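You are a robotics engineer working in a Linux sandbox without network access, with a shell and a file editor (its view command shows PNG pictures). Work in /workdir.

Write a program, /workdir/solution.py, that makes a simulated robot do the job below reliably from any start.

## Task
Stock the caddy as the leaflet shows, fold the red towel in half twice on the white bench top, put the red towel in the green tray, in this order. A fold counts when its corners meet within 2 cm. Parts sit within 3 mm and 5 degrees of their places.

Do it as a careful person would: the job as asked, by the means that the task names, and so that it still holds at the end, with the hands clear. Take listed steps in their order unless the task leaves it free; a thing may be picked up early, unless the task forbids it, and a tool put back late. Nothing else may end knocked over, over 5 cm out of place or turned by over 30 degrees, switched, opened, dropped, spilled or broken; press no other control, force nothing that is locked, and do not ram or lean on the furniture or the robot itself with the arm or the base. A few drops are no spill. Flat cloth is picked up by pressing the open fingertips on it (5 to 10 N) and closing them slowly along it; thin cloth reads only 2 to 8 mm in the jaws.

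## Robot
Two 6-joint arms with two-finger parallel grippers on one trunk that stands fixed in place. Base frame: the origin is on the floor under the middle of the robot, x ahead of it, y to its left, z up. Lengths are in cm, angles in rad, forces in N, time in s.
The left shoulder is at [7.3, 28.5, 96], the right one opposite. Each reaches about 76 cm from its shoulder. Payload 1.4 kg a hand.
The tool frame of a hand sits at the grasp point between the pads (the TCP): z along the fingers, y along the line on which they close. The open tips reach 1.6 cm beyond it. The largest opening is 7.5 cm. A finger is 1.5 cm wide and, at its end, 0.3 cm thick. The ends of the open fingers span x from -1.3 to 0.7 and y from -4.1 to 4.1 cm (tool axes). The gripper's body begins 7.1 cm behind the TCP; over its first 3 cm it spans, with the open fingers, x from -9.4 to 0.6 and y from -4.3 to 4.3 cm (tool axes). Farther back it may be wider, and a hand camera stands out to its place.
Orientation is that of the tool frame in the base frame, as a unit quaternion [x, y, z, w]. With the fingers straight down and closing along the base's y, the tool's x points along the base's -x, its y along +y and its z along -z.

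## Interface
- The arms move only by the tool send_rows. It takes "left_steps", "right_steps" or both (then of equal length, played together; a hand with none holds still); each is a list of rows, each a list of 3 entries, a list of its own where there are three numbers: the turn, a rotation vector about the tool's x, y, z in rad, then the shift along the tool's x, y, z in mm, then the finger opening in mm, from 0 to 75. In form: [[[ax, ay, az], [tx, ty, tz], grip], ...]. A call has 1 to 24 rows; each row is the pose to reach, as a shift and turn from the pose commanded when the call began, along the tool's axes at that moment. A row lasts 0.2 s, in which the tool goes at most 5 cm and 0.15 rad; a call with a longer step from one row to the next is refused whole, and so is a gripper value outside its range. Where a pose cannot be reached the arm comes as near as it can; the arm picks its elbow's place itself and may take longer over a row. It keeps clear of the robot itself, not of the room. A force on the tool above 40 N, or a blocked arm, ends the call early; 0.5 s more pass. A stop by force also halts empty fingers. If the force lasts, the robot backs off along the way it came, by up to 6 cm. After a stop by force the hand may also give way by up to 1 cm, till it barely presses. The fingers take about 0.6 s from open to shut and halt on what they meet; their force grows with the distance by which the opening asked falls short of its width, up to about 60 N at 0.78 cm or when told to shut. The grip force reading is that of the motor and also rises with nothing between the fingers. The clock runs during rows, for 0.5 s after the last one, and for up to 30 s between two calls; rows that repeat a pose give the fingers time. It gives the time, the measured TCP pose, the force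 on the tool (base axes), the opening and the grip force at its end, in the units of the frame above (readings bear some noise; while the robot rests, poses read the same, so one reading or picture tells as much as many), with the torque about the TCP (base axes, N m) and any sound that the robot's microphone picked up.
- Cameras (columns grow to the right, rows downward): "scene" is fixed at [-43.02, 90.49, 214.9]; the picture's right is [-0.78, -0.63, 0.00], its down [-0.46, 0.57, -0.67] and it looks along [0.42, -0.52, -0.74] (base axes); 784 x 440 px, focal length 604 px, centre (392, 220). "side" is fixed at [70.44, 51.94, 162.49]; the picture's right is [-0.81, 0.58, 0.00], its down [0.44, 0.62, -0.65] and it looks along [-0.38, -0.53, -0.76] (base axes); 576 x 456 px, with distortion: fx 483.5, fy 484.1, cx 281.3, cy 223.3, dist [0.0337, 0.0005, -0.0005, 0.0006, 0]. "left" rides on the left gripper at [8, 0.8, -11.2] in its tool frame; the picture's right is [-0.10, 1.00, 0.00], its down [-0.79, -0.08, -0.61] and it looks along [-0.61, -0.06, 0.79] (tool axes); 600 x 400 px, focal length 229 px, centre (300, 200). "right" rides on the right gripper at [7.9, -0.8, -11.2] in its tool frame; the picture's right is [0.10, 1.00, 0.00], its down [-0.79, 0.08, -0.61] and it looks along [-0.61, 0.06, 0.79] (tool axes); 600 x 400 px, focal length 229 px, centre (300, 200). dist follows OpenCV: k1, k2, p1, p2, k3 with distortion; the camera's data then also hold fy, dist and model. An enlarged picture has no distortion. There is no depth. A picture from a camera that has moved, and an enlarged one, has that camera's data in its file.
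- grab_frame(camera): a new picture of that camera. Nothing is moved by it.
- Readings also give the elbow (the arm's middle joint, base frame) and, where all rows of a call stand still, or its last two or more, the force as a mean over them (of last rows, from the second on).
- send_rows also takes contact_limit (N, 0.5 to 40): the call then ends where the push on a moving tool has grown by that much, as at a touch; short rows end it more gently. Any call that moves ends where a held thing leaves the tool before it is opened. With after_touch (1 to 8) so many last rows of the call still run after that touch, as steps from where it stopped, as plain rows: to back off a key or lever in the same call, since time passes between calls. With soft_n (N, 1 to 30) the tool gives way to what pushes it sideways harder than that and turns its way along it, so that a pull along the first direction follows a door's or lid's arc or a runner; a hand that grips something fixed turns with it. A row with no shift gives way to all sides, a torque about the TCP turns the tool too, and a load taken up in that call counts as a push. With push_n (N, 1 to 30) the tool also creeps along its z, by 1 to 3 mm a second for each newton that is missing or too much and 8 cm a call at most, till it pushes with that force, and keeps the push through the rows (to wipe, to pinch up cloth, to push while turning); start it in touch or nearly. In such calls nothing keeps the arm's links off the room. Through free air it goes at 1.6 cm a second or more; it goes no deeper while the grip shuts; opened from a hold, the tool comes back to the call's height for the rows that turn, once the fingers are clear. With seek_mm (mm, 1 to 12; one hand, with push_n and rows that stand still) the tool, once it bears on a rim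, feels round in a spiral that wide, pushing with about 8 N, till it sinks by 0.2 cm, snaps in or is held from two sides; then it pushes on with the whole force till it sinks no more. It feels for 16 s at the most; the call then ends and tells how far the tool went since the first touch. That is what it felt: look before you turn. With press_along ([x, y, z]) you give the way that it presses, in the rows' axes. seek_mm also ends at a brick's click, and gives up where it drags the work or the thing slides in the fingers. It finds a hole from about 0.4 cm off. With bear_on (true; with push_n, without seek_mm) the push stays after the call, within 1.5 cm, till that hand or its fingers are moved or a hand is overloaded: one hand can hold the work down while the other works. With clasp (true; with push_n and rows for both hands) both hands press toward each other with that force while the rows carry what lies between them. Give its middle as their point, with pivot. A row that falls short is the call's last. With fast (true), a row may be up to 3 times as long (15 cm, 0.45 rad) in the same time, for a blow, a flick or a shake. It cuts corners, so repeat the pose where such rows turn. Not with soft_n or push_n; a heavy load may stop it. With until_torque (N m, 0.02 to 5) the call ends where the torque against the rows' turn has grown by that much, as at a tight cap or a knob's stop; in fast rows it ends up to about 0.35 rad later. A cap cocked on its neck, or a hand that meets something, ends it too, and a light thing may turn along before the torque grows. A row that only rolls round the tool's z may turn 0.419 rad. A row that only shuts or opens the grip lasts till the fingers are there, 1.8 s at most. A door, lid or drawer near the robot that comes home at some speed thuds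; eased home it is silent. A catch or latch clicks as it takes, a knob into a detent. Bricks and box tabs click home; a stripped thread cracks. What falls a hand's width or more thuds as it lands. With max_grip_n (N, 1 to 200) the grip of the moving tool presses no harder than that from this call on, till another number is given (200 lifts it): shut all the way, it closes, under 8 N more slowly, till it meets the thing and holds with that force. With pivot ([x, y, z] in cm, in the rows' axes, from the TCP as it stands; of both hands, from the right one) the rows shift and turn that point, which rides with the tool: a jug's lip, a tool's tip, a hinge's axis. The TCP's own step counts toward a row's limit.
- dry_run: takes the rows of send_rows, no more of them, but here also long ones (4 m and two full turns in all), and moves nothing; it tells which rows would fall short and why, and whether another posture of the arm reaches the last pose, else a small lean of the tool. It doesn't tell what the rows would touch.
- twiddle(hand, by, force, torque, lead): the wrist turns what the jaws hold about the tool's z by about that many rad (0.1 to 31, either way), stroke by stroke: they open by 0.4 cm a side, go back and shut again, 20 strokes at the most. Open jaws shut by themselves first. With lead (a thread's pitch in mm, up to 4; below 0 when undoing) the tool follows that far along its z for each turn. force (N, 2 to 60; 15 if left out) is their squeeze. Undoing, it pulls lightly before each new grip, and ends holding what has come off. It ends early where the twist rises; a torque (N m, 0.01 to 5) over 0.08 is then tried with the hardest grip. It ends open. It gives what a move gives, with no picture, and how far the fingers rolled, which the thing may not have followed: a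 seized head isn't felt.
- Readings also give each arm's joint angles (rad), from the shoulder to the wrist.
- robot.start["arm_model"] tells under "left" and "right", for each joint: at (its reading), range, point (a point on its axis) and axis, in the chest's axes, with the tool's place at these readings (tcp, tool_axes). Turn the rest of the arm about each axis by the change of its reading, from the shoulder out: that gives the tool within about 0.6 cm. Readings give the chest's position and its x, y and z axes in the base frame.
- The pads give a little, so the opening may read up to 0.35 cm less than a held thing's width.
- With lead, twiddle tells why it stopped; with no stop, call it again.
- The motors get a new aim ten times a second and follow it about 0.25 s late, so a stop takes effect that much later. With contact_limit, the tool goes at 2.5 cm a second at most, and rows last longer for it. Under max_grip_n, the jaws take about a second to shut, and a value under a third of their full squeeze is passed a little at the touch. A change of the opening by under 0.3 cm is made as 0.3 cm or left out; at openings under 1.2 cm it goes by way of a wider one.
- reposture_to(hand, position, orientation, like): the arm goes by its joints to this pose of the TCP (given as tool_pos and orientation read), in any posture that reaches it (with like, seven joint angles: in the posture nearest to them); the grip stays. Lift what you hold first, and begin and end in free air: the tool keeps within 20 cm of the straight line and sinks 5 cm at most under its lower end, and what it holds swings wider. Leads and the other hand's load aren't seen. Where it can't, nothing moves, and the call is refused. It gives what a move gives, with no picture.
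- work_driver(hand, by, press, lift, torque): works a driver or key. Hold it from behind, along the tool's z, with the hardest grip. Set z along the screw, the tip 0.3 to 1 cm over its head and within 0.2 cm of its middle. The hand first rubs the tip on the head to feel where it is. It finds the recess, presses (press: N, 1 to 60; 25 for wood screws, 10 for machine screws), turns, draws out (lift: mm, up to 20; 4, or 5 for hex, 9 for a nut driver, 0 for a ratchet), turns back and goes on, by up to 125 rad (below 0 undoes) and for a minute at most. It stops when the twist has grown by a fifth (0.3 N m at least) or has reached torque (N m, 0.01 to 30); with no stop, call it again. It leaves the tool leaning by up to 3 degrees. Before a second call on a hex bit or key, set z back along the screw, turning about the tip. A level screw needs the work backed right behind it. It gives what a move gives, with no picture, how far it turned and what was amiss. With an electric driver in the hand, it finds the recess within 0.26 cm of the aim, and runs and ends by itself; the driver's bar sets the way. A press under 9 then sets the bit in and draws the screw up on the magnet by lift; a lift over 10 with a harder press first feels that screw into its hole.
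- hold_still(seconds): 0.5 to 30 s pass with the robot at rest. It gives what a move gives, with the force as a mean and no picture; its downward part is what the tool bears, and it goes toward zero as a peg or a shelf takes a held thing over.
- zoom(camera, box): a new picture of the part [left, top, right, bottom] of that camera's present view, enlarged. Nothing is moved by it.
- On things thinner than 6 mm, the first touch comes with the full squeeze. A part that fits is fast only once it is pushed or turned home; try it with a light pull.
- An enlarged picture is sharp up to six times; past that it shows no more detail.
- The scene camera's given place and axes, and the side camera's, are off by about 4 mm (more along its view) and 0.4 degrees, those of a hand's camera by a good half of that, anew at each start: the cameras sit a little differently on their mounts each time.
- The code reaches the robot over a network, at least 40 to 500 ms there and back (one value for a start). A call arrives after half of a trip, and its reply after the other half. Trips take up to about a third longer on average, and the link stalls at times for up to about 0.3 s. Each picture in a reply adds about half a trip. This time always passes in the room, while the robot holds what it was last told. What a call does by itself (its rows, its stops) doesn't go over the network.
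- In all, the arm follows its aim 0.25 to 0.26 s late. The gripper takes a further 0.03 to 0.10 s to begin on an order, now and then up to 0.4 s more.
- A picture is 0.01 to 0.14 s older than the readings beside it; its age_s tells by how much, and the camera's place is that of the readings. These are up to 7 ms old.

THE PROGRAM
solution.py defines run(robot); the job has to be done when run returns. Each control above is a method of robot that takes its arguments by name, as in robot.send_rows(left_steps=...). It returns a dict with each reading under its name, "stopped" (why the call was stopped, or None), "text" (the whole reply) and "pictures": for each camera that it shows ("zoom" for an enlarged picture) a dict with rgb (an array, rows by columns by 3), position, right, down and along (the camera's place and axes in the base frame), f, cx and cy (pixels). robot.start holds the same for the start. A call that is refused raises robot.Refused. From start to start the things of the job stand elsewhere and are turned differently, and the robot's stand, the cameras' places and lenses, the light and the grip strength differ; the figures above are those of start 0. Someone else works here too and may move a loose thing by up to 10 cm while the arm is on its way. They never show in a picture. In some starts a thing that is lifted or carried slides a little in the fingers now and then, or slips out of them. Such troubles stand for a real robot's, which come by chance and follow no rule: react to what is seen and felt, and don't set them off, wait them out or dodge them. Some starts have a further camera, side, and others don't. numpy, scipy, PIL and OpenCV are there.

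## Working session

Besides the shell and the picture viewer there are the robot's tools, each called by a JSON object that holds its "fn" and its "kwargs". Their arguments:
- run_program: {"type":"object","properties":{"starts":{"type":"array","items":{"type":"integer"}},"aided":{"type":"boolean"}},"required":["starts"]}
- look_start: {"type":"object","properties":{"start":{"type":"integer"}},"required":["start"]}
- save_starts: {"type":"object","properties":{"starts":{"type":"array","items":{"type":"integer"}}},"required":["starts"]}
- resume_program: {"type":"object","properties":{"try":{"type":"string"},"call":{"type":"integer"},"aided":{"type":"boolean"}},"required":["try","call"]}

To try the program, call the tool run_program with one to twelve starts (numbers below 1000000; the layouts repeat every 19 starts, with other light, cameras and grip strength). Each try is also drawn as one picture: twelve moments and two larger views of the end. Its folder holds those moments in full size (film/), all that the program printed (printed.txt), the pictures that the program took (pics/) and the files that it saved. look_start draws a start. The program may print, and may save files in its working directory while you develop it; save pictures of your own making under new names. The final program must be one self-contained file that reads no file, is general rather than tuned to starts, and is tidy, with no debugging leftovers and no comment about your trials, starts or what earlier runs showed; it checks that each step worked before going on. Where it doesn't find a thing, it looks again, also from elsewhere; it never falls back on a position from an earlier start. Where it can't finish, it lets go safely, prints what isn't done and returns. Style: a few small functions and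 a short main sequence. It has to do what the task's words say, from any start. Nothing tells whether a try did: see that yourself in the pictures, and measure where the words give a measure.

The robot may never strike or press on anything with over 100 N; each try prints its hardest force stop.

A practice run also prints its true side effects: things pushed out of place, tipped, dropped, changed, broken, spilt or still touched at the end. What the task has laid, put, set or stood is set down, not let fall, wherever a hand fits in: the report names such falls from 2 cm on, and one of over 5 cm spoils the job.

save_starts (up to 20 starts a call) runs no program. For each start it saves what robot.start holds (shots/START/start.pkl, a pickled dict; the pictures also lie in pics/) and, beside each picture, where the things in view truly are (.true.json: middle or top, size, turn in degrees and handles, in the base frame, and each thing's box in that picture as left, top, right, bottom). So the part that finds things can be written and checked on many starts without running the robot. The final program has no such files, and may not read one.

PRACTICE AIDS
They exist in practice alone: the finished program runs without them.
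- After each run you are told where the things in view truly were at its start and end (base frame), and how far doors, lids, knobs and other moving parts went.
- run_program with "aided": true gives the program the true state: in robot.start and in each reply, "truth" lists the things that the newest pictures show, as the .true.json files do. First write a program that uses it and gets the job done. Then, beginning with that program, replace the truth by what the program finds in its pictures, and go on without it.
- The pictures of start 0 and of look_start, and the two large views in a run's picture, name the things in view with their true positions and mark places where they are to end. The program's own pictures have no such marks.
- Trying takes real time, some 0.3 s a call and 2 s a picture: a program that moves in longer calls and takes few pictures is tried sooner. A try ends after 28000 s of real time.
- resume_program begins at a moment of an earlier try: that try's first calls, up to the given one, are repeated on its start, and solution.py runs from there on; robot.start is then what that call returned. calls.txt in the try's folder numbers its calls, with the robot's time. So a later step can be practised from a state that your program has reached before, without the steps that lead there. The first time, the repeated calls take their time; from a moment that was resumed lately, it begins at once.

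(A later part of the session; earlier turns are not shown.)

```bash
cd /workdir && cat src/j_towel.py src/k_main.py
```

```text
# ---------------------------------------------------------------- folding the towel

GRIP_IN = 5.0
VAR = dict(crease=14.9, early=0)


class Site:
    """The free part of the bench: how near the robot a thing may lie, and where the caddy and the tray leave room."""

    def __init__(self, rig):
        self.right = caddy_bounds(rig)[:, 1].max()
        self.tray = find_tray(rig)
        self.left = min(self.tray.outline[:, 1].min(), self.right + 52)
        self.y = (self.left + self.right) / 2
        self.near = max(bench_edge(rig, self.y) + 3.5, 24.5)
        self.spreads = 0


def abreast(x, y, lift, width, yaw, lean=0.0):
    """Both hands' poses for carrying cloth between them."""
    return {hand: holding(hand, (x, y + side * width / 2), lift, -side * yaw, side * lean) for hand, side in SIDE.items()}


def span(rig):
    return norm(tips(rig, "left") - tips(rig, "right"))


def take_corner(rig, hand, cloth, corner):
    """Pinch the cloth just inside a corner, after a closer look. The tilt keeps the fingers off folds farther in. Returns the spot."""
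    inward = unit(cloth.middle - corner)
    yaw = np.clip(heading(inward), -50, 50) if inward[0] > 0 else np.clip(heading(inward), -90, 90)
    tilt = 22 if hand == "left" else 4
    hover(rig, {hand: (corner + 1.2 * inward, yaw, tilt)}, 3.8)
    off = see_towel(rig, hand, 0.4, corner).outline - corner
    tip = off[(off @ inward + 0.4 * norm(off, axis=1)).argmin()]
    if norm(tip) > 4:
        raise Failed("the towel's corner is not where it was")
    spot = corner + tip + 1.2 * inward, yaw, tilt
    pinch(rig, {hand: spot})
    return spot


def take_side(rig, cloth, corners):
    """Pinch the right corner, draw it away until the other hand has room, and pinch the left one. Returns the hands' spots."""
    xy, yaw, tilt = take_corner(rig, "right", cloth, corners["right"])
    away = xy - corners["left"]
    xy = xy + unit(away) * max(27 - norm(away), 0)
    xy[0] = max(xy[0], 27)
    carry(rig, [at_spots({"right": (xy, yaw, tilt)}, 7)], 8)
    return {"right": (xy, yaw, tilt), "left": take_corner(rig, "left", cloth, corners["left"])}


def long_side(site, cloth):
    """The corners by which to lift the towel: the near ones, unless those lie too close to the robot or have not served."""
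    if cloth.area > 0.7 * LONG * SHORT:
        return cloth.corners(-1 if min(corner[0] for corner in cloth.corners(-1).values()) > 25.5 else 1)
    return cloth.other_corners() if site.spreads else cloth.near_corners()


def spread(rig, site, cloth):
    """Lift the towel by two corners, draw it taut and drag it down flat toward the robot."""
    spots = take_side(rig, cloth, long_side(site, cloth))
    x, across = max(site.near + 9, 35), unit(spots["left"][0] - spots["right"][0])
    width, yaw = max(27, span(rig) - 2), 45 if abs(spots["left"][1]) < 70 else 70
    middle = np.array([max(x - 2, (spots["left"][0] + spots["right"][0])[0] / 2), site.y])
    wide = {hand: (middle + SIDE[hand] * across * width / 2, *spot[1:]) for hand, spot in spots.items()}
    carry(rig, [at_spots(spots, 8), at_spots(wide, 17), abreast(x, site.y, 31, max(33, width), yaw)], 11)
    site.spreads += 1
    while span(rig) < 37.5:
        width = span(rig)
        carry(rig, [abreast(x, site.y, 31, width + 1.4, yaw)], 5)
        if span(rig) < width + 0.7:
            break
    width, far = span(rig) - 0.8, min(site.near + 35.5, 71)
    way = [(far + 2, 30.5), (far - 4, 26), (site.near + 20, 20), (site.near + 10, 9.5), (site.near + 3.5, 3.5), (site.near, 1.2)]
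    carry(rig, [abreast(x, site.y, lift, width, yaw) for x, lift in way], 11)
    let_go(rig, SIDE, 3, (-1.5, 0))
    return np.array([site.near + SHORT / 2, site.y])


def lies_flat(cloth, slack):
    """Whether the towel lies open with its long sides across, its short sides straight and shortened by no more than the slack."""
    far, near = [cloth.far_corner(side) for side in SIDE.values()], cloth.corners(-1).values()
    square = all(abs(back @ inward) < 0.22 and norm(cloth.along(tip, back, 17) - tip - 17 * back) < 0.9
                 and SHORT - slack < norm(other - tip) < SHORT + 2 for (tip, back, inward), other in zip(far, near))
    return square and abs(norm(far[0][0] - far[1][0]) - LONG) < 1.6 and cloth.area > 0.88 * LONG * SHORT


def crease_spot(cloth, hand):
    """The spot just inside the middle of the open towel's short side."""
    tip, back, _ = cloth.far_corner(SIDE[hand])
    middle = cloth.along(tip, back, VAR["crease"])
    inward = SIDE[hand] * np.array([-back[1], back[0]])
    return middle + 1.8 * inward, heading(inward), 4


def fold_open(rig, site, cloth):
    """The first fold: lift the towel by its middle line, so that the halves hang even, and lay it down with the crease near."""
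    spots = {hand: crease_spot(cloth, hand) for hand in SIDE}
    hover(rig, spots, 4.5)
    closer = {hand: crease_spot(see_towel(rig, hand, 0.4, spots[hand][0]), hand) for hand in SIDE}
    if max(norm(closer[hand][0] - spots[hand][0]) for hand in SIDE) > 2:
        raise Failed("the towel is not where it was")
    pinch(rig, closer)
    x, end = (closer["left"][0] + closer["right"][0])[0] / 2, max(site.near + 2, 31.5)
    y, width = site.left - LONG / 2 - 1.7, LONG - 3.6
    carry(rig, [abreast(x, y, lift, width, 90) for lift in (8, 17)], 8)
    way = [(20, 16, 0), (17, 12, 0), (10, 8, 10), (5.5, 4.7, 25), (2.5, 3.2, 35), (0, 1.6, 35)]
    if VAR["early"]:
        way = [(21, 17, VAR["early"]), (17, 12, VAR["early"]), (10, 8, VAR["early"]), (5.5, 4.7, 48), (2.5, 3.2, 38), (0, 1.6, 35)]
    carry(rig, [abreast(end + ahead, y, lift, width, 90, lean) for ahead, lift, lean in way], 9)
    let_go(rig, SIDE, 4.5, (-4, 0))
    return np.array([end + SHORT / 4, y])


def take_end(rig, hand, cloth, level, lean, opening, least):
    """Nip all layers of the folded towel at its end on the hand's side, near the loose corners."""
    for closer in (False, True):
        tip, back, inward = cloth.far_corner(SIDE[hand])
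        edge = cloth.along(tip, back, GRIP_IN)
        if not closer:
            rig.opening[hand] = opening
            travel(rig, {other: astride(hand, edge, inward, lean, opening, -1, 15) if other == hand else parked(other) for other in SIDE})
            cloth = see_towel(rig, hand, level, edge)
    nip(rig, hand, edge, inward, lean, opening)
    if rig.width(hand) < least:
        unhand(rig, hand, -inward)
        raise Failed("the fingers do not hold all layers")
    return tips(rig, hand)[:2]


def fold_strip(rig, site, cloth):
    """The second fold: draw the strip within the right hand's reach and lay its right end on its left."""
    def over(xy, lift, lean):
        return {"right": holding("right", xy, lift, 0, lean, 3)}

    def target():
        tip, back, inward = see_towel(rig, "right", 1.0, tips(rig, "right")).far_corner(1, 0.3)
        return tip + GRIP_IN * back, inward

    x, y = take_end(rig, "right", cloth, 0.8, 6, 4.6, 0.55)
    carry(rig, [over((x, y + 1), 5, 6), over((x, y + 3), 14, 4), over((x, y - 1), 21, 1), over((x, site.right + 2.5), 24, 0)], 8)
    end, inward = target()
    if abs(end[0] - x) > 5 or inward[1] > -0.9:
        raise Failed("the strip does not lie straight")
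    way = [(21, 17, 0), (15, 14.5, -9), (10, 10, -18), (6.5, 6, -27), (4.5, 3.4, -30)]
    carry(rig, [over(end + short * inward, lift, lean) for short, lift, lean in way], 8)
    lay_end(rig, end, inward)
    return end + inward * LONG / 4 - (2, 0)


def lay_end(rig, end, inward):
    carry(rig, [{"right": holding("right", end + 2.6 * inward, 2.5, 0, -30, 3)}], 4)
    unhand(rig, "right", -inward)


def fold_towel(rig, site):
    """Do whatever step the towel's shape calls for until it lies folded twice. Returns it as seen then."""
    middle = np.array([site.near + SHORT / 2, site.y])
    for _ in range(7):
        cloth = find_towel(rig, middle)
        if cloth.measures((LONG / 2, SHORT / 2), 3):
            return cloth
        step = fold_strip if cloth.measures((LONG, SHORT / 2), 2.5) else fold_open if lies_flat(cloth, 1.2 if site.spreads < 3 else 5) else spread
        try:
            middle = step(rig, site, cloth)
        except Failed:
            middle = cloth.middle
            set_down(rig)
    raise Failed("the towel is not folded")


def set_down(rig):
    """Lower whatever cloth the hands hold to the bench, let go of it and rise."""
    hands = [hand for hand in SIDE if rig.opening[hand] == 0]
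    if hands:
        rig.move({hand: [raised(rig.at(hand), min(rig.at(hand)[2, 3], BENCH + 7))] for hand in hands}, 10)
        let_go(rig, hands)
    rise(rig, SIDE)


def lay_in_tray(rig, site, cloth):
    """Carry the folded towel by its loose end and lay it along the tray, fold first."""
    def over(xy, lift, yaw, lean):
        return {"left": holding("left", xy, lift, yaw, lean)}

    tray = find_tray(rig)
    for least in (0.95, 0.85, 0.7):
        with suppress(Failed):
            x, y = take_end(rig, "left", cloth, 1.5, 12, 7.0, least)
            break
        cloth = fold_towel(rig, site)
    else:
        raise Failed("the fingers do not get hold of the folded towel")
    carry(rig, [over((x, y - 1), 5, 0, -10), over((x, y - 6), 12, 0, -5), over((x, y - 11), 25, 0, 0)], 8)
    along, aside = ray(tray.yaw), ray(tray.yaw + 90)
    end = tray.middle - 6.3 * along + (SHORT / 4 - GRIP_IN + 0.8) * aside
    way = [(19.5, 24.5, 0), (19, 18.5, 0), (14, 12.6, -8), (7.1, 6.7, -20), (2.5, 3.8, -28), (0, 2.2, -28)]
    stages = [over(end + ahead * along, lift, tray.yaw + 90, lean) for ahead, lift, lean in way]
    carry(rig, [over((tips(rig, "left")[:2] + end + 16 * along) / 2, 26, 45, 0), stages[0]], 12)
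    carry(rig, stages[1:], 8)
    rig.grip(["left"], [1.3, 2.2, 3.2])
    rig.shift(["left"], [(*(-1.5 * along), 4)], 6)
    overlook(rig, tray.middle, ["left"])
    packet = see_towel(rig, "left", 1.8, tray.middle)
    if not packet.measures((LONG / 2, SHORT / 2), 3) or norm(packet.middle - tray.middle) > 4:
        raise Failed("the towel does not lie folded in the tray")


# ---------------------------------------------------------------- the job

def withdraw(rig):
    """Let go of whatever is still held and take the hands clear."""
    set_down(rig)
    rig.opening.update(left=7.5, right=7.5)
    travel(rig, {hand: parked(hand) for hand in SIDE})


def run(robot):
    rig, to_do = Rig(robot), ["stocking the caddy", "folding the towel", "putting the towel in the tray"]
    try:
        find_caddy(rig)
        calibrate(rig)
        stock_caddy(rig)
        to_do.pop(0)
        site = Site(rig)
        packet = fold_towel(rig, site)
        to_do.pop(0)
        lay_in_tray(rig, site, packet)
        print("Done: the caddy is stocked and the towel lies folded in the tray.")
    except (Failed, robot.Refused) as reason:
        print(f"Not done: {', '.join(to_do)}; {reason}.")
    with suppress(Failed, robot.Refused):
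        withdraw(rig)
```

```bash
cd /workdir && cat src/i_cloth.py src/h_patch.py
```

```text
# ---------------------------------------------------------------- handling cloth

def jaws(hand, xy, lift, yaw, tilt, lean=0.0, most=60):
    """The tool pose with the fingertips over a place, tilted as nearly so as reach and the robot's body allow; None if there is none."""
    tip = np.array([*xy[:2], BENCH + lift])
    for angle in sorted(range(-16, most + 1, 2), key=lambda angle: abs(angle - tilt)):
        T = tool((0, 0, 0), yaw, angle, lean)
        T = shifted(T, tip + UP * 0.6 * abs(np.sin(np.radians(angle))) - apply(T, (0, 0, 1.6)))
        if reachable(hand, T) and min(gap(apply(T, hand_points(hand, 4)), *box).min() for box in (PLATE, POST[hand])) > 2.5:
            return T
    return None


def fingertips(hand, xy, lift, yaw, tilt=4, lean=0.0):
    """The same, with the yaw giving way toward the arm's own direction where it must."""
    toward = (bearing(hand, xy) - yaw + 180) % 360 - 180
    for share in np.arange(0, 1.01, 0.1):
        T = jaws(hand, xy, lift, yaw + share * toward, tilt, lean * (1 - share), 70 if abs(toward) * (1 - share) < 35 else 40)
        if T is not None:
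            return T
    for turn in (20, -20, 40, -40, 60, -60):
        T = jaws(hand, xy, lift, yaw + turn, tilt)
        if T is not None:
            return T
    raise Failed(f"{np.round(xy)} is out of the {hand} hand's reach")


def tips(rig, hand):
    return apply(rig.at(hand), (0, 0, 1.6))


def at_spots(spots, lift):
    """The tool poses over each hand's spot, which is a place, a yaw and a tilt."""
    return {hand: fingertips(hand, xy, lift, yaw, tilt) for hand, (xy, yaw, tilt) in spots.items()}


def carry(rig, stages, speed):
    """Take the hands through their poses stage by stage."""
    stopped = rig.move({hand: [stage[hand] for stage in stages] for hand in stages[0]}, speed)
    if stopped:
        raise Failed(stopped)


def hover(rig, spots, opening):
    """Bring each hand's open fingers over its spot; an idle hand gets out of the way."""
    rig.opening.update(dict.fromkeys(spots, opening))
    travel(rig, {**{hand: parked(hand) for hand in SIDE if rig.opening[hand]}, **at_spots(spots, 19)})
    carry(rig, [at_spots(spots, 6)], 15)


def press(rig, poses, depth):
    """Come down on the bench at these poses. The arms are soft: they aim below it, step by step, until it is well felt."""
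    for up, speed in ((2.4, 7), (0.9, 3.5)):
        rig.move({hand: [shifted(T, UP * up)] for hand, T in poses.items()}, speed)
    free = {hand: rig.borne(hand) for hand in poses}
    for step in (0.9, depth / 3, depth / 3, depth / 3):
        light = [hand for hand in poses if rig.borne(hand) < free[hand] + 11]
        if not light or rig.shift(light, [-UP * step], 3.5):
            break


def gather(rig, poses, depth, drift=(0, 0, 0)):
    """Close the pressing fingertips slowly, the hands drifting so far for each cm of closing."""
    for _ in range(4):
        start = max(map(rig.width, poses))
        openings = [*np.arange(start - 0.5, 0.9, -0.5), 0]
        path = [pose(np.multiply(drift, start - max(width, 0.8))) for width in [start] + openings]
        if not rig.send({hand: [way @ rig.read(hand) for way in path] for hand in poses}, openings, max_grip_n=200):
            break
        press(rig, {hand: raised(rig.at(hand), T[2, 3]) for hand, T in poses.items()}, depth)
    rig.grip(poses, [0])


def pinch(rig, spots, depth=1.8):
    """Pinch up the cloth at each hand's spot and lift it a little."""
    press(rig, at_spots(spots, 0), depth)
    gather(rig, at_spots(spots, 0), depth)
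    rig.shift(spots, [UP * (depth + 2.5)], 7)
    if not all(map(rig.holds, spots)):
        raise Failed("the fingers hold no cloth")


def let_go(rig, hands, opening=3.0, back=(0, 0)):
    rig.grip(hands, list(np.linspace(0, opening, 4)[1:]))
    rig.shift(hands, [(*back, 4)], 6)
    rise(rig, hands)


def holding(hand, xy, lift, yaw, lean=0.0, spare=0.0):
    """A tool pose for carrying cloth, with the fingertips over a place and some reach to spare."""
    out = np.r_[spare * ray(bearing(hand, xy)), 0]
    tip, T = np.array([*xy[:2], BENCH + lift]) + out, tool((0, 0, 0), yaw, 4, lean)
    try:
        return shifted(within_reach(hand, shifted(T, tip - apply(T, (0, 0, 1.6))), pivot=tip), -out)
    except Failed:
        return fingertips(hand, xy, lift, yaw, 4, lean)


def astride(hand, edge, inward, lean, opening, depth, lift):
    """The tool pose that leans toward an edge of cloth, with its lower fingertip that deep under the edge."""
    across = np.r_[inward * np.cos(np.radians(lean)), np.sin(np.radians(lean))]
    middle = np.r_[edge + inward * depth, lift] + across * (opening / 2 + 0.3)
    return fingertips(hand, middle[:2], middle[2], heading(inward) + 90 * SIDE[hand], 4, -SIDE[hand] * lean)


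def nip(rig, hand, edge, inward, lean, opening):
    """Pin the cloth with one finger and sweep its edges up with the other."""
    poses = {hand: astride(hand, edge, inward, lean, opening, -1, 0)}
    press(rig, poses, 1.6)
    gather(rig, poses, 1.6, np.r_[inward * np.cos(np.radians(lean)), -0.6 * np.sin(np.radians(lean))] / 2)


def unhand(rig, hand, outward):
    """Let go of an edge that has been laid down, leaving the finger on the cloth's side where it is."""
    T = rig.read(hand)
    across = T[:3, 1] * np.sign(T[:2, 1] @ outward)
    way = np.r_[across[:2], abs(across[2])] / 2
    rig.send({hand: [shifted(T, way * w) for w in (0, 0.3, 1.2, 2.2, 2.2)]}, [1.3, 2.2, 3.2, 3.2])
    rig.shift([hand], [(*(outward * far), up) for far, up in ((2, 0.8), (4, 1.2), (5, 5))], 6)
    rise(rig, [hand])


# ---------------------------------------------------------------- seeing the towel and the tray

LONG, SHORT = 41.7, 29.2


class Patch:
    """The outline, on a level over the bench, of a large thing near a place that has a colour. Near views count most."""

    def __init__(self, views, colour, level, middle, span=36):
        axis, shares, weights = np.linspace(-span, span, 601), [], []
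        plan = grid(middle[0] + axis, middle[1] + axis, [BENCH + level])[:, :, 0]
        for view in views:
            uv = view.project(plan)
            shares.append(cv2.morphologyEx(view.sample(view.like(colour), uv), cv2.MORPH_CLOSE, np.ones((5, 5))))
            inside = np.clip(cv2.distanceTransform(np.uint8(view.clear(uv)), cv2.DIST_L2, 3) / 25 - 0.1, 0, 1)
            weights.append(inside ** 2 * (40 / norm(plan - view.T[:3, 3], axis=2)) ** 8)
        seen = np.sum(weights, 0)
        contours, _ = cv2.findContours(np.uint8(np.sum(np.multiply(shares, weights), 0) > 0.5 * seen), cv2.RETR_EXTERNAL, cv2.CHAIN_APPROX_NONE)
        j, i = max(contours, default=np.zeros((1, 1, 2), int),
                   key=lambda ring: cv2.contourArea(ring) / (25 - min(cv2.pointPolygonTest(ring, (300, 300), True), 0)))[:, 0].T
        self.outline = plan[i, j, :2].astype(np.float32)
        self.area = cv2.contourArea(self.outline)
        if self.area < 8:
            raise Failed(f"the {colour} is not to be seen")
        self.whole = not ndimage.maximum_filter(seen < 0.02, 9, mode="constant", cval=True)[i, j].any()
        middle, size, yaw = cv2.minAreaRect(self.outline)
        self.middle, self.size = np.array(middle), np.array(sorted(size))
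        self.yaw = (yaw + 90 * (size[1] > size[0]) + 90) % 180 - 90

    def measures(self, sides, slack):
        """Whether it is a rectangle with about these sides."""
        return bool((abs(self.size - sorted(sides)) < slack).all() and self.area > 0.86 * self.size.prod())

    def along(self, corner, way, distance):
        """The outline's point at a distance from a corner, most nearly in a direction."""
        off = self.outline - corner
        return self.outline[(unit(off) @ way - abs(norm(off, axis=1) - distance)).argmax()]

    def far_corner(self, side, ahead=1.0):
        """The corner away from the robot on the left or right, and the directions of its edges: back, and inward."""
        tip = self.outline[(self.outline @ (ahead, side)).argmax()]
        back, inward = (unit(self.along(tip, way, 11) - self.along(tip, way, 1.5)) for way in ((-1, 0), (0, -side)))
        return tip, back, inward

    def corners(self, ahead):
        """The far pair (ahead is 1) or the near pair (-1) of an open towel's corners, for each hand."""
        return {hand: self.outline[(self.outline @ (ahead, side)).argmax()] for hand, side in SIDE.items()}

    def near_corners(self):
        """The ends of the side that faces the robot, for each hand."""
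        ring = cv2.approxPolyDP(cv2.convexHull(self.outline), 0.5, True)[:, 0]
        k = (np.roll(ring, 1, 0) - ring)[:, 1].argmax()
        return {"left": ring[k - 1], "right": ring[k]}

    def other_corners(self):
        """The corners, other than the near pair, that are most likely the ends of a long side, for each hand."""
        ring = cv2.approxPolyDP(cv2.convexHull(self.outline[self.outline[:, 0] < 64]), 1.2, True)[:, 0]
        sharp = 1 + (unit(np.roll(ring, 1, 0) - ring) * unit(np.roll(ring, -1, 0) - ring)).sum(1)
        near = np.array(list(self.near_corners().values()))

        def promise(i, j):
            length, tried = norm(ring[i] - ring[j]), norm(ring[[i, j]] - near) < 5
            return length * (length < LONG + 2) - 30 * tried + 6 * min(sharp[i], sharp[j], 1) + np.random.normal(0, 1.5)

        pairs = [(i, j) for i in range(len(ring)) for j in range(len(ring)) if ring[i, 1] > ring[j, 1]]
        return dict(zip(SIDE, ring[list(max(pairs, key=lambda pair: promise(*pair)))]))


def bench_views(rig, hands):
    views = [rig.look(hand) for hand in hands]
    for view in views:
        hide_stock(rig, view, POCKETS)
    return views


def see_towel(rig, hand, level, middle):
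    return Patch(bench_views(rig, [hand]), "towel", level, middle)


def overlook(rig, middle, hands):
    """Bring the hands' cameras over a place and park the other hand."""
    targets = {hand: np.r_[middle + (-4, 11 * SIDE[hand] * (len(hands) - 1)), BENCH] for hand in hands}
    rig.opening.update(left=7.5, right=7.5)
    travel(rig, {hand: viewpoint(hand, targets[hand], -0.4 * bearing(hand, targets[hand]), 8, 103) if hand in hands
                 else parked(hand) for hand in SIDE})


def search(rig, colour, level, hands, places):
    """Look for a patch at these places in turn, and go on looking round it until all of it has been seen."""
    for middle in places:
        views = []
        try:
            for aside in ((0, 0), (6, 0), (-5, 0), (0, 7), (0, -7)):
                overlook(rig, np.clip(np.add(middle, aside), (28, -25), (62, 60)), hands)
                views += bench_views(rig, hands)
                patch = Patch(views, colour, level, middle)
                middle = patch.middle
                if patch.whole:
                    break
            if patch.area > 150:
                return patch
        except Failed:
            continue
    raise Failed(f"the {colour} is not to be seen")


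def find_towel(rig, middle):
    return search(rig, "towel", 0.5, SIDE, [middle, (35, 15), (55, -10), (55, 25)])


def find_tray(rig):
    return search(rig, "tray", 3.5, ["left"], [(45, 40), (35, 55), (58, 25), (35, 15)])


def bench_edge(rig, y):
    """How far ahead the bench begins: at a straight border with the bare top behind it, or else under the robot's plate."""
    overlook(rig, np.array([32, y]), SIDE)
    xs, borders = np.arange(20, 46, 0.2), []
    for view in map(rig.look, SIDE):
        uv = view.project(grid(xs, y + np.arange(-24, 25), [BENCH])[:, :, 0])
        tones, seen = view.sample(view.tones, uv), ndimage.minimum_filter1d(view.clear(uv), 13, 0)
        step = np.minimum(norm(ndimage.gaussian_filter1d(tones, 1.5, 0, order=1), axis=2), 0.04)
        borders.append(((step * seen)[:-6] * (norm(tones[6:], axis=2) < 0.4)).mean(1))
    border = np.max(borders, 0)
    return xs[border.argmax() * (border.max() > 0.012)]
```

```bash
cd /workdir && cat src/a_geometry.py src/c_rig.py src/e_survey.py
```

```text
"""Stock the caddy as the leaflet shows, fold the red towel twice and lay it in the green tray.

Lengths are in cm, in the base frame. A pose is a 4x4 matrix.
"""
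from contextlib import suppress

import cv2
import numpy as np
from numpy.linalg import inv, norm
from scipy import ndimage, optimize
from scipy.spatial.transform import Rotation

BENCH = 74.0
UP = np.array([0.0, 0.0, 1.0])
SIDE = {"left": 1, "right": -1}


class Failed(Exception):
    """A step could not be done."""


# ---------------------------------------------------------------- geometry

def pose(place=(0, 0, 0), turn=(0, 0, 0)):
    """A pose from a place and a rotation vector or matrix."""
    T = np.eye(4)
    T[:3, 3] = place
    T[:3, :3] = turn if np.ndim(turn) == 2 else cv2.Rodrigues(np.array(turn, float))[0]
    return T


def twist(T):
    """The rotation vector and the shift of a pose."""
    return np.r_[Rotation.from_matrix(T[:3, :3]).as_rotvec(), T[:3, 3]]


def nudged(T, step):
    return T @ pose(step[3:], step[:3])


def shifted(T, by):
    return pose(by) @ T


def turned(T, turn, pivot):
    """The pose turned about a point by a rotation vector in base axes."""
    return pose(pivot, turn) @ shifted(T, np.negative(pivot))


def raised(T, z):
    return shifted(T, UP * (z - T[2, 3]))


def angle_between(A, B):
    return np.degrees(norm(twist(inv(A) @ B)[:3]))


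def apart(A, B, lever=12):
    """How far two poses are from each other, a turn counting as the way that the end of a lever goes."""
    return norm(twist(inv(A) @ B) * np.repeat([lever, 1], 3))


def apply(T, points):
    return np.asarray(points, float) @ T[:3, :3].T + T[:3, 3]


def unit(v):
    return v / (norm(v, axis=-1, keepdims=True) + 1e-9)


def heading(v):
    return np.degrees(np.arctan2(v[1], v[0]))


def ray(angle):
    return np.stack([np.cos(np.radians(angle)), np.sin(np.radians(angle))], -1)


def standing(xy, yaw=0.0, z=BENCH):
    return pose([xy[0], xy[1], z], UP * np.radians(yaw))


def tool(place, yaw=0.0, tilt=0.0, lean=0.0):
    """A tool pose: fingers down, camera looking along yaw, tips swung forward by tilt and sideways by lean."""
    R = Rotation.from_euler("ZYX", [yaw, -tilt, lean], degrees=True).as_matrix()
    return pose(place, R @ np.diag([-1.0, 1.0, -1.0]))


def grid(*axes):
    return np.stack(np.meshgrid(*axes, indexing="ij"), -1)


# ---------------------------------------------------------------- arm model

SHOULDER, UPPER, FORE, WRIST, TCP = 2.0, 26.4, (24.5, 6.0), 7.4, (4.4, 0.0, 16.63)
JOINT_LOW = np.array([-2.5, -1.45, 0.6, -1.48, 0.15, -1.97])
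JOINT_HIGH = np.array([2.5, 2.0, 2.8, 1.48, 3.0, 1.97])
FOOT = {hand: pose((6, 30 * side, 96)) for hand, side in SIDE.items()}


def forward(q):
    """The tool's pose from the arm's foot, for joints swing, shoulder, elbow, pitch, side and roll."""
    T = pose(turn=(0, 0, q[0])) @ pose((SHOULDER, 0, 0), (0, q[1], 0))
    T = T @ pose((0, 0, UPPER), (0, q[2] - np.pi / 2, 0)) @ pose((FORE[0], 0, FORE[1]), (0, q[3], 0))
    T = T @ pose((WRIST, 0, 0), (0, 0, q[4] - np.pi / 2)) @ pose(turn=(0, np.pi / 2, 0))
    return T @ pose(turn=(0, 0, q[5])) @ pose(TCP)


def inverse(T):
    """The joints for a tool pose from the arm's foot; beyond its reach the elbow is straight."""
    x, z = T[:3, 0], T[:3, 2]
    wrist = apply(T, np.negative(TCP))
    swing = np.arctan2(wrist[1], wrist[0])
    out = np.array([np.cos(swing), np.sin(swing), 0])
    pitch = np.arctan2(-z[2], z @ out)
    side = np.arcsin(np.clip(z[1] * out[0] - z[0] * out[1], -1, 1))
    far = np.hypot(*wrist[:2]) - SHOULDER - WRIST * np.cos(pitch)
    high = wrist[2] + WRIST * np.sin(pitch)
    fore = np.hypot(*FORE)
    bend = np.arccos(np.clip((far ** 2 + high ** 2 - UPPER ** 2 - fore ** 2) / (2 * UPPER * fore), -1, 1))
    shoulder = np.arctan2(far, high) - np.arctan2(fore * np.sin(bend), UPPER + fore * np.cos(bend))
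    elbow = bend + np.arctan2(FORE[1], FORE[0])
    under = -np.sin(pitch) * out - np.cos(pitch) * UP
    roll = np.arctan2(np.linalg.det([x, z, under]), x @ under)
    return np.array([swing, shoulder, elbow, pitch - shoulder - elbow + np.pi / 2, np.pi / 2 + side, roll])


def joints(hand, T):
    return inverse(inv(FOOT[hand]) @ T)


def reachable(hand, T, slack=0.0):
    q = joints(hand, T)
    return bool((q > JOINT_LOW - slack).all() and (q < JOINT_HIGH + slack).all())


def within_reach(hand, T, most=70, pivot=None, slacks=(0.0, 0.08)):
    """The pose with the fingers swung away from the arm's foot, or toward it, just far enough to reach it."""
    axis = np.cross(unit((T[:3, 3] - FOOT[hand][:3, 3]) * [1, 1, 0]), UP)
    for slack in slacks:
        for angle in np.radians(sorted(np.arange(-(most // 3) * 1.5, most + 1, 1.5), key=abs)):
            swung = turned(T, angle * axis, T[:3, 3] if pivot is None else pivot)
            if reachable(hand, swung, slack):
                return swung
    raise Failed(f"{T[:3, 3].round()} is out of the {hand} hand's reach")


def finger_points(opening, side):
    z = np.arange(1.6, -6.3, -0.65)
    front = np.interp(-z, [-1.6, 3.1, 4.9], [-0.7, -4.6, -9.2])
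    thick = np.interp(-z, [-1.6, 6.2], [0.35, 2.9])
    return np.array([(x, side * (opening / 2 + t), at) for at, f, full in zip(z, front, thick)
                     for x in np.linspace(f, 0.6, int(2.6 - f / 1.2)) for t in (0, full)])


def hand_points(hand, opening):
    """Points over the fingers, the palm and the camera, in the tool's frame."""
    palm = grid(np.linspace(-9.4, 0.6, 9), np.linspace(-4.3, 4.3, 9), [-6.2, -9.5]).reshape(-1, 3)
    camera = grid([6.3, 8, 9.7], np.array([-1.4, 0, 1.4]) + 0.8 * SIDE[hand], [-9.5, -11.2, -12.9]).reshape(-1, 3)
    stalk = grid(np.arange(1, 7), [0], [-11.5]).reshape(-1, 3)
    return np.concatenate([finger_points(opening, -1), finger_points(opening, 1), palm, camera, stalk])


# ---------------------------------------------------------------- the robot

# What the pictures have to show: each arm's joint offsets, foot and camera mount; the fixed cameras' places;
# the play that differs from one picture to the next; and the caddy's place and turn.
SPREAD = {"left": [0.015, 0.015, 0.015, 0.04, 0.03, 0.05] + [0.008] * 3 + [0.4] * 3 + [0.004] * 3 + [0.2] * 3,
          "scene": [0.007] * 3 + [0.4, 0.4, 0.8], "play": [0.003] * 3 + [0.07] * 3, "caddy": [5.0, 5.0, 10.0]}
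SPREAD.update(right=SPREAD["left"], side=SPREAD["scene"])
ENDS = np.cumsum([len(v) for v in SPREAD.values()])
PART = {name: slice(end - len(SPREAD[name]), end) for name, end in zip(SPREAD, ENDS)}


class Calibration:
    """A Kalman filter for the gap between the readings and the truth, fed with pictures of the caddy."""

    def __init__(self, mounts):
        self.mounts = mounts
        self.errors = np.zeros(ENDS[-1])
        self.doubt = np.diag(np.concatenate(list(SPREAD.values())) ** 2)

    def reset(self, part, value=0.0):
        self.errors[PART[part]] = value
        self.doubt[PART[part]] = self.doubt[:, PART[part]] = 0
        self.doubt[PART[part], PART[part]] = np.diag(np.square(SPREAD[part]))

    def true_tool(self, hand, read, errors=None):
        e = (self.errors if errors is None else errors)[PART[hand]]
        q = joints(hand, read)
        return nudged(FOOT[hand], e[6:12]) @ forward(q + e[:6]) @ inv(FOOT[hand] @ forward(q)) @ read

    def read_tool(self, hand, true):
        read = true
        for _ in range(3):
            read = read @ inv(self.true_tool(hand, read)) @ true
        return read

    def camera(self, name, read, errors=None):
        e = self.errors if errors is None else errors
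        if name in SIDE:
            read = self.true_tool(name, read @ inv(self.mounts[name]), e) @ self.mounts[name]
        return nudged(read, e[PART[name]][-6:] + e[PART["play"]])

    def caddy(self, errors=None):
        x, y, yaw = (self.errors if errors is None else errors)[PART["caddy"]]
        return standing((x, y), yaw, BENCH + CADDY[2])

    def learn(self, view, guess=None, nudge=0.0):
        """Fit the pockets' rims, which may have been nudged, and learn from it. Returns the share of edges that fit."""
        def seen(errors):
            return inv(self.camera(view.camera, view.read, errors)) @ self.caddy(errors)

        self.reset("play")
        self.doubt[PART["caddy"], PART["caddy"]] += np.diag(np.square([nudge, nudge, 3 * nudge]))
        view.T, before = self.camera(view.camera, view.read), seen(self.errors)
        H = np.stack([twist(inv(before) @ seen(self.errors + d)) / 1e-4 for d in 1e-4 * np.eye(ENDS[-1])], 1)
        prior = H @ self.doubt @ H.T
        x, left, share = fit_outline(view, rims_outline(POCKETS), self.caddy(), prior, 0.45, guess)
        if share > 0.3:
            gain = self.doubt @ H.T @ inv(prior)
            self.errors += gain @ x
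            self.doubt -= gain @ (prior - left) @ gain.T
            view.T = self.caddy() @ inv(nudged(before, x))
            self.reset("play")
        return share


class Rig(Calibration):
    """The robot, moved and read in true poses."""

    def __init__(self, robot):
        self.robot, self.now, self.lenses = robot, robot.start, robot.start["pictures"]
        super().__init__({hand: inv(self.read(hand)) @ camera_pose(self.lenses[hand]) for hand in SIDE})
        self.opening = {hand: 7.5 for hand in SIDE}
        self.whites = {}

    def read(self, hand):
        return pose(self.now[hand + "_tool_pos"], Rotation.from_quat(self.now[hand + "_orientation"]).as_matrix())

    def at(self, hand):
        return self.true_tool(hand, self.read(hand))

    def width(self, hand):
        return self.now[hand + "_width"]

    def borne(self, hand):
        return self.now[hand + "_ft_force"][2]

    def holds(self, hand):
        return self.opening[hand] == 0 and self.width(hand) > 0.1

    def send(self, paths, openings=None, **options):
        """Play each hand's poses, the first being where it is. Returns why it stopped, if it did.

        Rows count from the last command, so whatever the arm hangs behind that is made up for on the way.
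        """
        rows = {}
        for hand, path in paths.items():
            grips = [self.opening[hand]] * len(path) if openings is None else openings
            rows[hand + "_steps"] = [row(twist(inv(path[0]) @ T), grip) for T, grip in zip(path[1:], grips)]
            self.opening[hand] = grips[-1]
        self.now = self.robot.send_rows(**rows, **options)
        return self.now["stopped"]

    def route(self, goals, speed, by_joints):
        """Each hand's poses row by row, and for each row how many of the goals are behind it."""
        paths, passed = {hand: [self.read(hand)] for hand in goals}, [0]
        for k, targets in enumerate(zip(*goals.values())):
            legs = {hand: leg(hand, paths[hand][-1], self.read_tool(hand, T), by_joints) for hand, T in zip(goals, targets)}
            steps = np.array([twist(inv(at(t)) @ at(t + 0.1)) for at in legs.values() for t in np.arange(10) / 10])
            count = int(10 * max(norm(steps[:, :3], axis=1).max() / 0.13, norm(steps[:, 3:], axis=1).max() * 5 / speed))
            for hand, at in legs.items():
                paths[hand] += [at(t) for t in np.linspace(0, 1, count + 2)[1:]]
            passed += [k] * count + [k + 1]
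        return {hand: path[:25] for hand, path in paths.items()}, passed[:25]

    def move(self, goals, speed=18.0, by_joints=False):
        """Take the hands through their true poses together, in straight lines or joint by joint. Returns what stopped them."""
        laden = [hand for hand in goals if self.opening[hand] == 0]
        for _ in range(20):
            paths, passed = self.route(goals, speed, by_joints)
            stopped = self.send(paths)
            misses = np.max([[apart(self.read(hand), T) for T in path] for hand, path in paths.items()], 0)
            if stopped and ("left the tool" not in stopped or not all(map(self.holds, laden))):
                return stopped
            fell_short = not stopped and misses[-1] > 4
            if fell_short and by_joints and misses[0] < 1:
                break
            by_joints = by_joints or fell_short
            goals = {hand: poses[passed[misses[:-1].argmin() if stopped or fell_short else -1]:] for hand, poses in goals.items()}
            if not any(goals.values()):
                return None
        return "the way is blocked"

    def shift(self, hands, offsets, speed):
        """Take the hands through these offsets from where they are."""
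        return self.move({hand: [shifted(self.at(hand), by) for by in offsets] for hand in hands}, speed)

    def grip(self, hands, openings, **options):
        return self.send({hand: [np.eye(4)] * (len(openings) + 1) for hand in hands}, openings, **options)

    def picture(self, camera, points):
        lens = self.lenses[camera]
        size = np.array(lens["rgb"].shape[1::-1])
        if points is None and camera in SIDE:
            return self.robot.grab_frame(camera=camera)["pictures"][camera]
        box = [0, 0, *(size - 1)]
        if points is not None:
            read = self.read(camera) @ self.mounts[camera] if camera in SIDE else camera_pose(lens)
            p = apply(inv(self.camera(camera, read)), points).reshape(-1, 3)
            uv = np.clip([lens["cx"], lens["cy"]] + lens["f"] * p[:, :2] / np.maximum(p[:, 2:], 0.5), 0, size)
            half = size / 2 * np.clip((np.ptp(uv, axis=0) / size).max() * 1.1, 0.2, 0.99)
            middle = np.clip((uv.min(0) + uv.max(0)) / 2, half + 0.5, size - half - 0.5)
            box = [*(middle - half), *(middle + half)]
        return self.robot.zoom(camera=camera, box=[float(v) for v in box])["pictures"]["zoom"]

    def look(self, camera, points=None):
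        """A picture from a camera that is at rest, enlarged round the points if any are given."""
        if camera in SIDE and joints(camera, self.read(camera))[2] < 0.9:
            self.now = self.robot.hold_still(seconds=2)
        for _ in range(4):
            picture = self.picture(camera, points)
            if camera not in SIDE or apart(self.read(camera) @ self.mounts[camera], camera_pose(picture), 25) < 0.2:
                break
            self.now = self.robot.hold_still(seconds=1)
        return self.view(camera, picture)

    def view(self, camera, picture):
        view = View(camera, picture, self.camera(camera, camera_pose(picture)), self.whites.get(camera))
        self.whites[camera] = view.white
        if camera in SIDE:
            view.hide_hand(inv(self.mounts[camera]), self.width(camera))
        return view


def row(step, opening):
    return [step[:3].tolist(), (10 * step[3:]).tolist(), 10 * float(opening)]


def leg(hand, start, end, by_joints):
    """The way from one pose to another, which leans if the joints' ranges call for that, as a function of its share done."""
    with suppress(Failed):
        end = within_reach(hand, end, slacks=[0.03])
    if not by_joints:
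        step = twist(inv(start) @ end)
        return lambda t: nudged(start, t * step)
    a, b = joints(hand, start), joints(hand, end)
    return lambda t: FOOT[hand] @ forward(a + t * (b - a))


# ---------------------------------------------------------------- looking about

TRAVEL = 98.0


def bearing(hand, place):
    return heading(np.subtract(place[:2], FOOT[hand][:2, 3]))


def viewpoint(hand, target, turn, tilt, z):
    """A tool pose at height z whose camera has the target ahead of the fingers, turned and tilted as near as can be."""
    for aside in [*np.linspace(turn, 0, 5), *SIDE[hand] * np.array([20, -20, 40, -40, 60, -60])]:
        for more in range(tilt, tilt + 35 if aside else 70, 4):
            yaw = bearing(hand, target) + aside
            T = tool((0, 0, z), yaw, more)
            eye = apply(T, (8, 0, -11.2))
            ahead = (eye[2] - target[2]) * np.tan(np.radians(more + 13))
            T = shifted(T, [*(target[:2] - ahead * ray(yaw) - eye[:2]), 0])
            if reachable(hand, T):
                return T
    raise Failed(f"the {hand} hand finds no place from which to see {np.round(target)}")


def rise(rig, hands):
    """Go straight up, clear of everything."""
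    low = {hand: rig.at(hand) for hand in hands if rig.at(hand)[2, 3] < TRAVEL - 2.5}
    return low and rig.move({hand: [raised(T, min(T[2, 3] + up, TRAVEL)) for up in (3, 7, 30)] for hand, T in low.items()}, 15)


def travel(rig, goals):
    """Go over everything to these poses; hands that are in each other's way draw back and go one by one."""
    stopped = rise(rig, goals) or rig.move({hand: [T] for hand, T in goals.items()}, 22, by_joints=True)
    if stopped and len(goals) > 1:
        for hand in goals:
            travel(rig, {hand: parked(hand)})
        return any([travel(rig, {hand: T}) for hand, T in goals.items()])
    return stopped


def parked(hand):
    return tool((24, 40 * SIDE[hand], 102), 25 * SIDE[hand], 15)


def seat(rig, name, z=-POCKET_DEPTH):
    """The pose of a thing in its pocket, or with its foot at some other height over the rim."""
    return rig.caddy() @ pose((*POCKETS[name][:2], z))


def caddy_bounds(rig, scale=1.0):
    return apply(rig.caddy(), scale * grid([-9.5, 9.5], [-11, 11], [0]).reshape(-1, 3))


def find_caddy(rig, filled=()):
    """Search the bench for the caddy: with the cameras as they stand, then from other places."""
    for place in (None, (50, -35), (50, 0), (65, -45), (38, -30)):
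        if place:
            target = np.array([*place, BENCH])
            travel(rig, {"left": parked("left"), "right": viewpoint("right", target, 0, 15, 101)})
        for camera in [camera for camera in ("scene", "side", "right") if camera in rig.lenses]:
            view = rig.look(camera)
            for yaws in (range(-24, 25, 6), range(30, 331, 6)):
                T, score = search_caddy(view, filled, (52, -12), 42, yaws)
                if score > 0.45:
                    return rig.reset("caddy", [*T[:2, 3], heading(T[:, 0])])
    raise Failed("the caddy is not to be seen")


def hide_stock(rig, view, filled):
    for name in filled:
        view.hide(hull(name, seat(rig, name), 0.2, POCKET_DEPTH))


def learn_from_caddy(rig, camera, filled=(), scale=1.0):
    """Find the caddy in a new picture, whose camera may look some degrees too high or low, and learn from it."""
    view = rig.look(camera, caddy_bounds(rig, scale))
    eye, best = view.T, (-1.0, None)
    for nod in np.radians([0, 2.5, -2.5, 5, -5, 7.5, -7.5]):
        view.T = eye @ pose(turn=(nod, 0, 0))
        T, score = search_caddy(view, filled, rig.caddy()[:2, 3], 8, heading(rig.caddy()[:, 0]) + np.arange(-10.5, 11, 1.5))
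        best = max(best, (score, eye @ inv(view.T) @ T), key=lambda option: option[0])
        if score > 0.6:
            break
    view.T = rig.caddy() @ inv(best[1]) @ eye
    hide_stock(rig, view, filled)
    return best[0] > 0.3 and rig.learn(view, best[1]) > 0.3


def calibrate(rig):
    """Look at the caddy from several sides with each hand, to learn where the hands and cameras truly are."""
    views = {"right": [(0, 22, 97), (50, 18, 95), (15, 40, 95), (-35, 25, 96), (65, 30, 97)],
             "left": [(0, 40, 100), (-28, 45, 97), (-15, 30, 103)]}
    for hand, other in (("right", "left"), ("left", "right")):
        learnt = 0
        for turn, tilt, z in views[hand] + [(turn + 10, tilt, z + 4) for turn, tilt, z in views[hand]]:
            if learnt < len(views[hand]):
                travel(rig, {hand: viewpoint(hand, rig.caddy()[:3, 3], turn, tilt, z), other: parked(other)})
                learnt += learn_from_caddy(rig, hand, scale=1.0 if learnt else 1.7)
        if not learnt:
            raise Failed(f"the {hand} hand's camera does not find the caddy")
    travel(rig, {hand: parked(hand) for hand in SIDE})
    for camera in set(rig.lenses) - set(SIDE):
        learn_from_caddy(rig, camera)


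def survey(rig, names):
    """Where these things stand on the bench: seen from before the caddy, and from elsewhere if need be."""
    places = grid(np.arange(16, 74, 0.5), np.arange(-72, 12, 0.5), [BENCH]).reshape(-1, 3)
    places = places[gap(places, rig.caddy(), CADDY[:2], 0, 0) > 0.5, :2]
    views, found = [], {}
    for spots in ([(-20, 19), (-21, 1), (-20, -16)], [(-7, -20), (-14, -6), (-6, 22)], [(-26, -12), (-26, 14), (-12, 32)]):
        for spot in spots:
            target = np.r_[np.maximum(rig.caddy()[:2, 3] + spot, [24, -60]), BENCH]
            travel(rig, {"right": viewpoint("right", target, -0.6 * bearing("right", target), 8, 100)})
            views.append(rig.look("right"))
        for name in sorted(names, key=lambda name: name == "grey"):
            if found.get(name, (None, 0))[1] < 0.8:
                T, score = found[name] = search_item(views, name, places)
                places = places[norm(places - T[:2, 3], axis=1) > 3.5] if score >= 0.8 else places
        if min(score for _, score in found.values()) >= 0.8:
            break
    return {name: T for name, (T, score) in found.items() if score > 0.55}
```

```bash
cd /workdir && cat dev/e12.py dev/xlog.py dev/ed.py; cat dev/q22.py
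```

```text
def tcorn(rig):
    t=[t for t in rig.now.get('truth') or [] if t['name']=='red towel']
    if t: rig.tw=t[0]
    return apply(rig.off,rig.tw['own_corners']) if hasattr(rig,'tw') else np.zeros((4,3))
def spread_of(C): return max(norm((a-b)[:2]) for a in C for b in C)
def rel(C): return ' '.join('(%.1f %.1f %.1f)'%(*(c-C.mean(0))[:2],c[2]-74) for c in C)
def report(rig,tag):
    C=tcorn(rig);rig.say(tag,'w',rig.width('left'),rig.width('right'),' | '.join(' '.join('%.1f'%v for v in c) for c in C),getattr(rig,'tw',{}).get('lies_open'),getattr(rig,'tw',{}).get('top_z'),'tips',*[tips(rig,h).round(1) for h in SIDE if rig.opening[h]<7.4]);return C
def stage(fn):
    f=globals()[fn]
    def g(rig,*a,**k):
        rig.tag=fn;rig.say('>',fn)
        try: r=f(rig,*a,**k)
        except Failed as e: report(rig,'FAIL %s %s'%(fn,e));raise
        C=report(rig,'<'+fn);rig.tag='after '+fn
        if fn=='fold_open': rig.say('F1',rig.var,(C[1]-C[0]).round(1),(C[2]-C[3]).round(1));zooms(rig,C,'zoom1')
        if fn=='fold_strip': rig.say('F2 %.1f'%spread_of(C),rel(C),'dT',(C[2:].mean(0)-C[:2].mean(0))[:2])
        if fn=='lay_in_tray': rig.say('END %.1f'%spread_of(C),rel(C),'K',C.mean(0)[:2]-rig.trayc)
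        return r
    globals()[fn]=g
def zooms(rig,C,tag): pass
for fn in ('spread','fold_open','fold_strip','lay_in_tray'): stage(fn)
def _ft(r,rig,middle):
    C=tcorn(rig);rig.say('SEE area %.0f'%r.area,r.size,'yaw %.1f'%r.yaw,r.middle,r.whole,'flat',lies_flat(r,1.2),[round(float(norm(r.corners(1)[h]-r.corners(-1)[h])),1) for h in SIDE],'far',*[r.far_corner(s)[0]-C[k,:2] for s,k in((1,1),(-1,2))])
wrap('find_towel',None,_ft)
wrap('find_tray',None,lambda r,rig:rig.say('TRAY',r.middle-rig.trayc,r.size,round(r.yaw,1),r.whole))
wrap('bench_edge',_tag('edge'),lambda r,rig,y:rig.say('EDGE',round(r,1),round(rig.B[0]-37.5,1)))
def _pb(rig,spots,*a):
    C=report(rig,'  prepinch')
    if rig.tag=='spread': rig.say('  aim',[round(float(np.degrees(np.arcsin(-rig.at(h)[2,0])))) for h in spots],*[(int(k),v[0]-C[k,:2]) for v in spots.values() for k in [norm(C[:,:2]-v[0],axis=1).argmin()]])
    else: rig.say('  aim',*[round(float((spots[h][0]-C[k,:2])@unit(np.array([1,-1])*(C[1]-C[2])[[1,0]])),2) for h,k in(('left',1),('right',2))])
wrap('pinch',_pb,lambda r,rig,*a:report(rig,'  pinched'))
wrap('nip',lambda rig,hand,edge,inward,*a:rig.say('  nip',edge,inward,'rel',edge-tcorn(rig)[:,:2][2]),lambda r,rig,*a:report(rig,'  nipped'))
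def _cb(r,rig,stages,speed):
    if speed!=5 and speed!=15: report(rig,'  carried')
wrap('carry',None,_cb)
def _p0(rig,poses,depth): rig.trace=lambda:' '.join('%.1f/%.0f'%(tips(rig,h)[2]-74,rig.borne(h)) for h in poses);rig.traced=[]
def _p1(r,rig,poses,depth): rig.trace=None;rig.say('  press',*poses,' | '.join(rig.traced[1:]))
wrap('press',_p0,_p1)
wrap('lay_end',lambda rig,end,inward:rig.say('  target',end-tcorn(rig)[1,:2],inward))
def _cal(r,rig):
    s=layout(rig.robot);i=ST.index(s) if s in ST else s
    rig.var=variant(i);VAR.update(rig.var)
    rig.off=rig.caddy()@inv(standing(np.add(TAB[s]['B'],[-8.5,-37.5]),0,77));rig.say('layout',s,VAR,rig.off[:2,3])
    rig.B=apply(rig.off,[*TAB[s]['B'],74])[:2];rig.trayc=rig.B+[-17,36]
wrap('calibrate',_tag('cal'),_cal)
def _st(r,rig): rig.say('STOCKED');rig.extra=dict(off=rig.off);rig.tag='start'
wrap('stock_caddy',None,_st)
wrap('withdraw',lambda rig:rig.say('DONE'))
ST=[18,2,1,5,10,9,13,16,17,7,0,15]
def variant(i): return dict(early=[0,55,70][i%3])


# ---- development only
import pickle, time, os, traceback
np.set_printoptions(precision=2, suppress=True, linewidth=200)
_Rig = Rig
class Rig(_Rig):
    def __init__(s, robot):
        _Rig.__init__(s, robot); s.n = 0; s.tag = ''; s.t0 = time.time(); s.truth = robot.start.get('truth', []); s.extra = {}
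    def view(s, camera, picture):
        v = _Rig.view(s, camera, picture)
        p = dict(picture); p['rgb'] = None
        with open('views.pkl', 'ab') as f:
            pickle.dump(dict(n=s.n, tag=s.tag, cam=camera, pic=p, png=cv2.imencode('.png', picture['rgb'])[1], T=v.T, white=v.white, errors=s.errors.copy(), doubt=s.doubt.copy(), mounts=s.mounts,
                             now={k: x for k, x in s.now.items() if k not in ('pictures', 'arm_model')}, truth=s.now.get('truth'), extra=dict(s.extra), at={h: s.at(h) for h in SIDE}), f)
        s.n += 1
        return v
    def send(s, paths, openings=None, **o):
        r = _Rig.send(s, paths, openings, **o)
        if r: s.say('STOP', r[:110])
        for l in s.now['text'].split('\n'):
            if 'out of reach' in l or 'sound' in l or 'heard' in l: s.say('NOTE', l[:5], l[-110:], s.tag)
        if getattr(s,'trace',None): s.traced.append(s.trace())
        return r
    def say(s, *a):
        with open('log.txt','a') as f: print(f"[{s.now['t']:.0f} {time.time()-s.t0:.0f} p{s.n}]", *a, file=f)
def edit(p,*pairs):
    s=open(p).read()
    for a,b in pairs:
        if isinstance(a,tuple):
            i=s.index(a[0]);j=s.index(a[1],i) if a[1] else len(s);s=s[:i]+b+s[j:]
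        else:
            assert s.count(a)==1,(p,a,s.count(a));s=s.replace(a,b)
    open(p,'w').write(s)
import glob,re,sys,numpy as np
def nums(s): return [float(x) for x in re.findall(r'-?\d+\.?\d*',s)]
def cor(l): return np.array(nums(l.split(' w ')[1])[2:14]).reshape(4,3),nums(l.split(' w ')[1])[:2]
rows=[]
for d in sorted(sum([glob.glob(f'/workdir/runs/{r}_*') for r in sys.argv[1].split(',')],[])):
    L=[re.sub(r'^\[[^]]*\] ','',l.rstrip()) for l in open(d+'/log.txt')]
    for i,l in enumerate(L):
        if l.startswith('<fold_strip'):
            j=max(k for k in range(i) if L[k].startswith('> fold_strip'));S=L[j:i]
            k=[k for k in range(j) if L[k].startswith('<fold_open')]
            if not k: continue
            C1,_=cor(L[k[-1]]);C,_=cor(l)
            top=C1[1,2]>C1[0,2]
            o=[0,1,2,3] if C1[0,1]>C1[3,1] else [3,2,1,0]
            if C1[o[0],2]>C1[o[1],2]: o=[o[1],o[0],o[3],o[2]]
            C,C1=C[o],C1[o]
            n=[s for s in S if s.startswith('  nip ')][0];e=nums(n)[:2]
            N,w=cor([s for s in S if 'nipped' in s][0]);w2=cor([s for s in S if 'carried' in s][-1])[1];N=N[o]
            rows.append((w2[1],f"{d[14:17]}_{d.split('start')[1]:4s} rel {e[1]-C1[2,1]:5.1f} w {w[1]:.2f} {w2[1]:.2f} F1R {np.round(C1[2]-C1[3],1)} nipped23 {np.round(N[2]-N[3],1)} z3 {N[3,2]-74:.1f} | c2-c3 {np.round(C[2]-C[3],1)} c1-c0 {np.round(C[1]-C[0],1)[:2]} c2-c1 {np.round(C[2]-C[1],1)[:2]}"))
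for r in sorted(rows): print(r[1])
```

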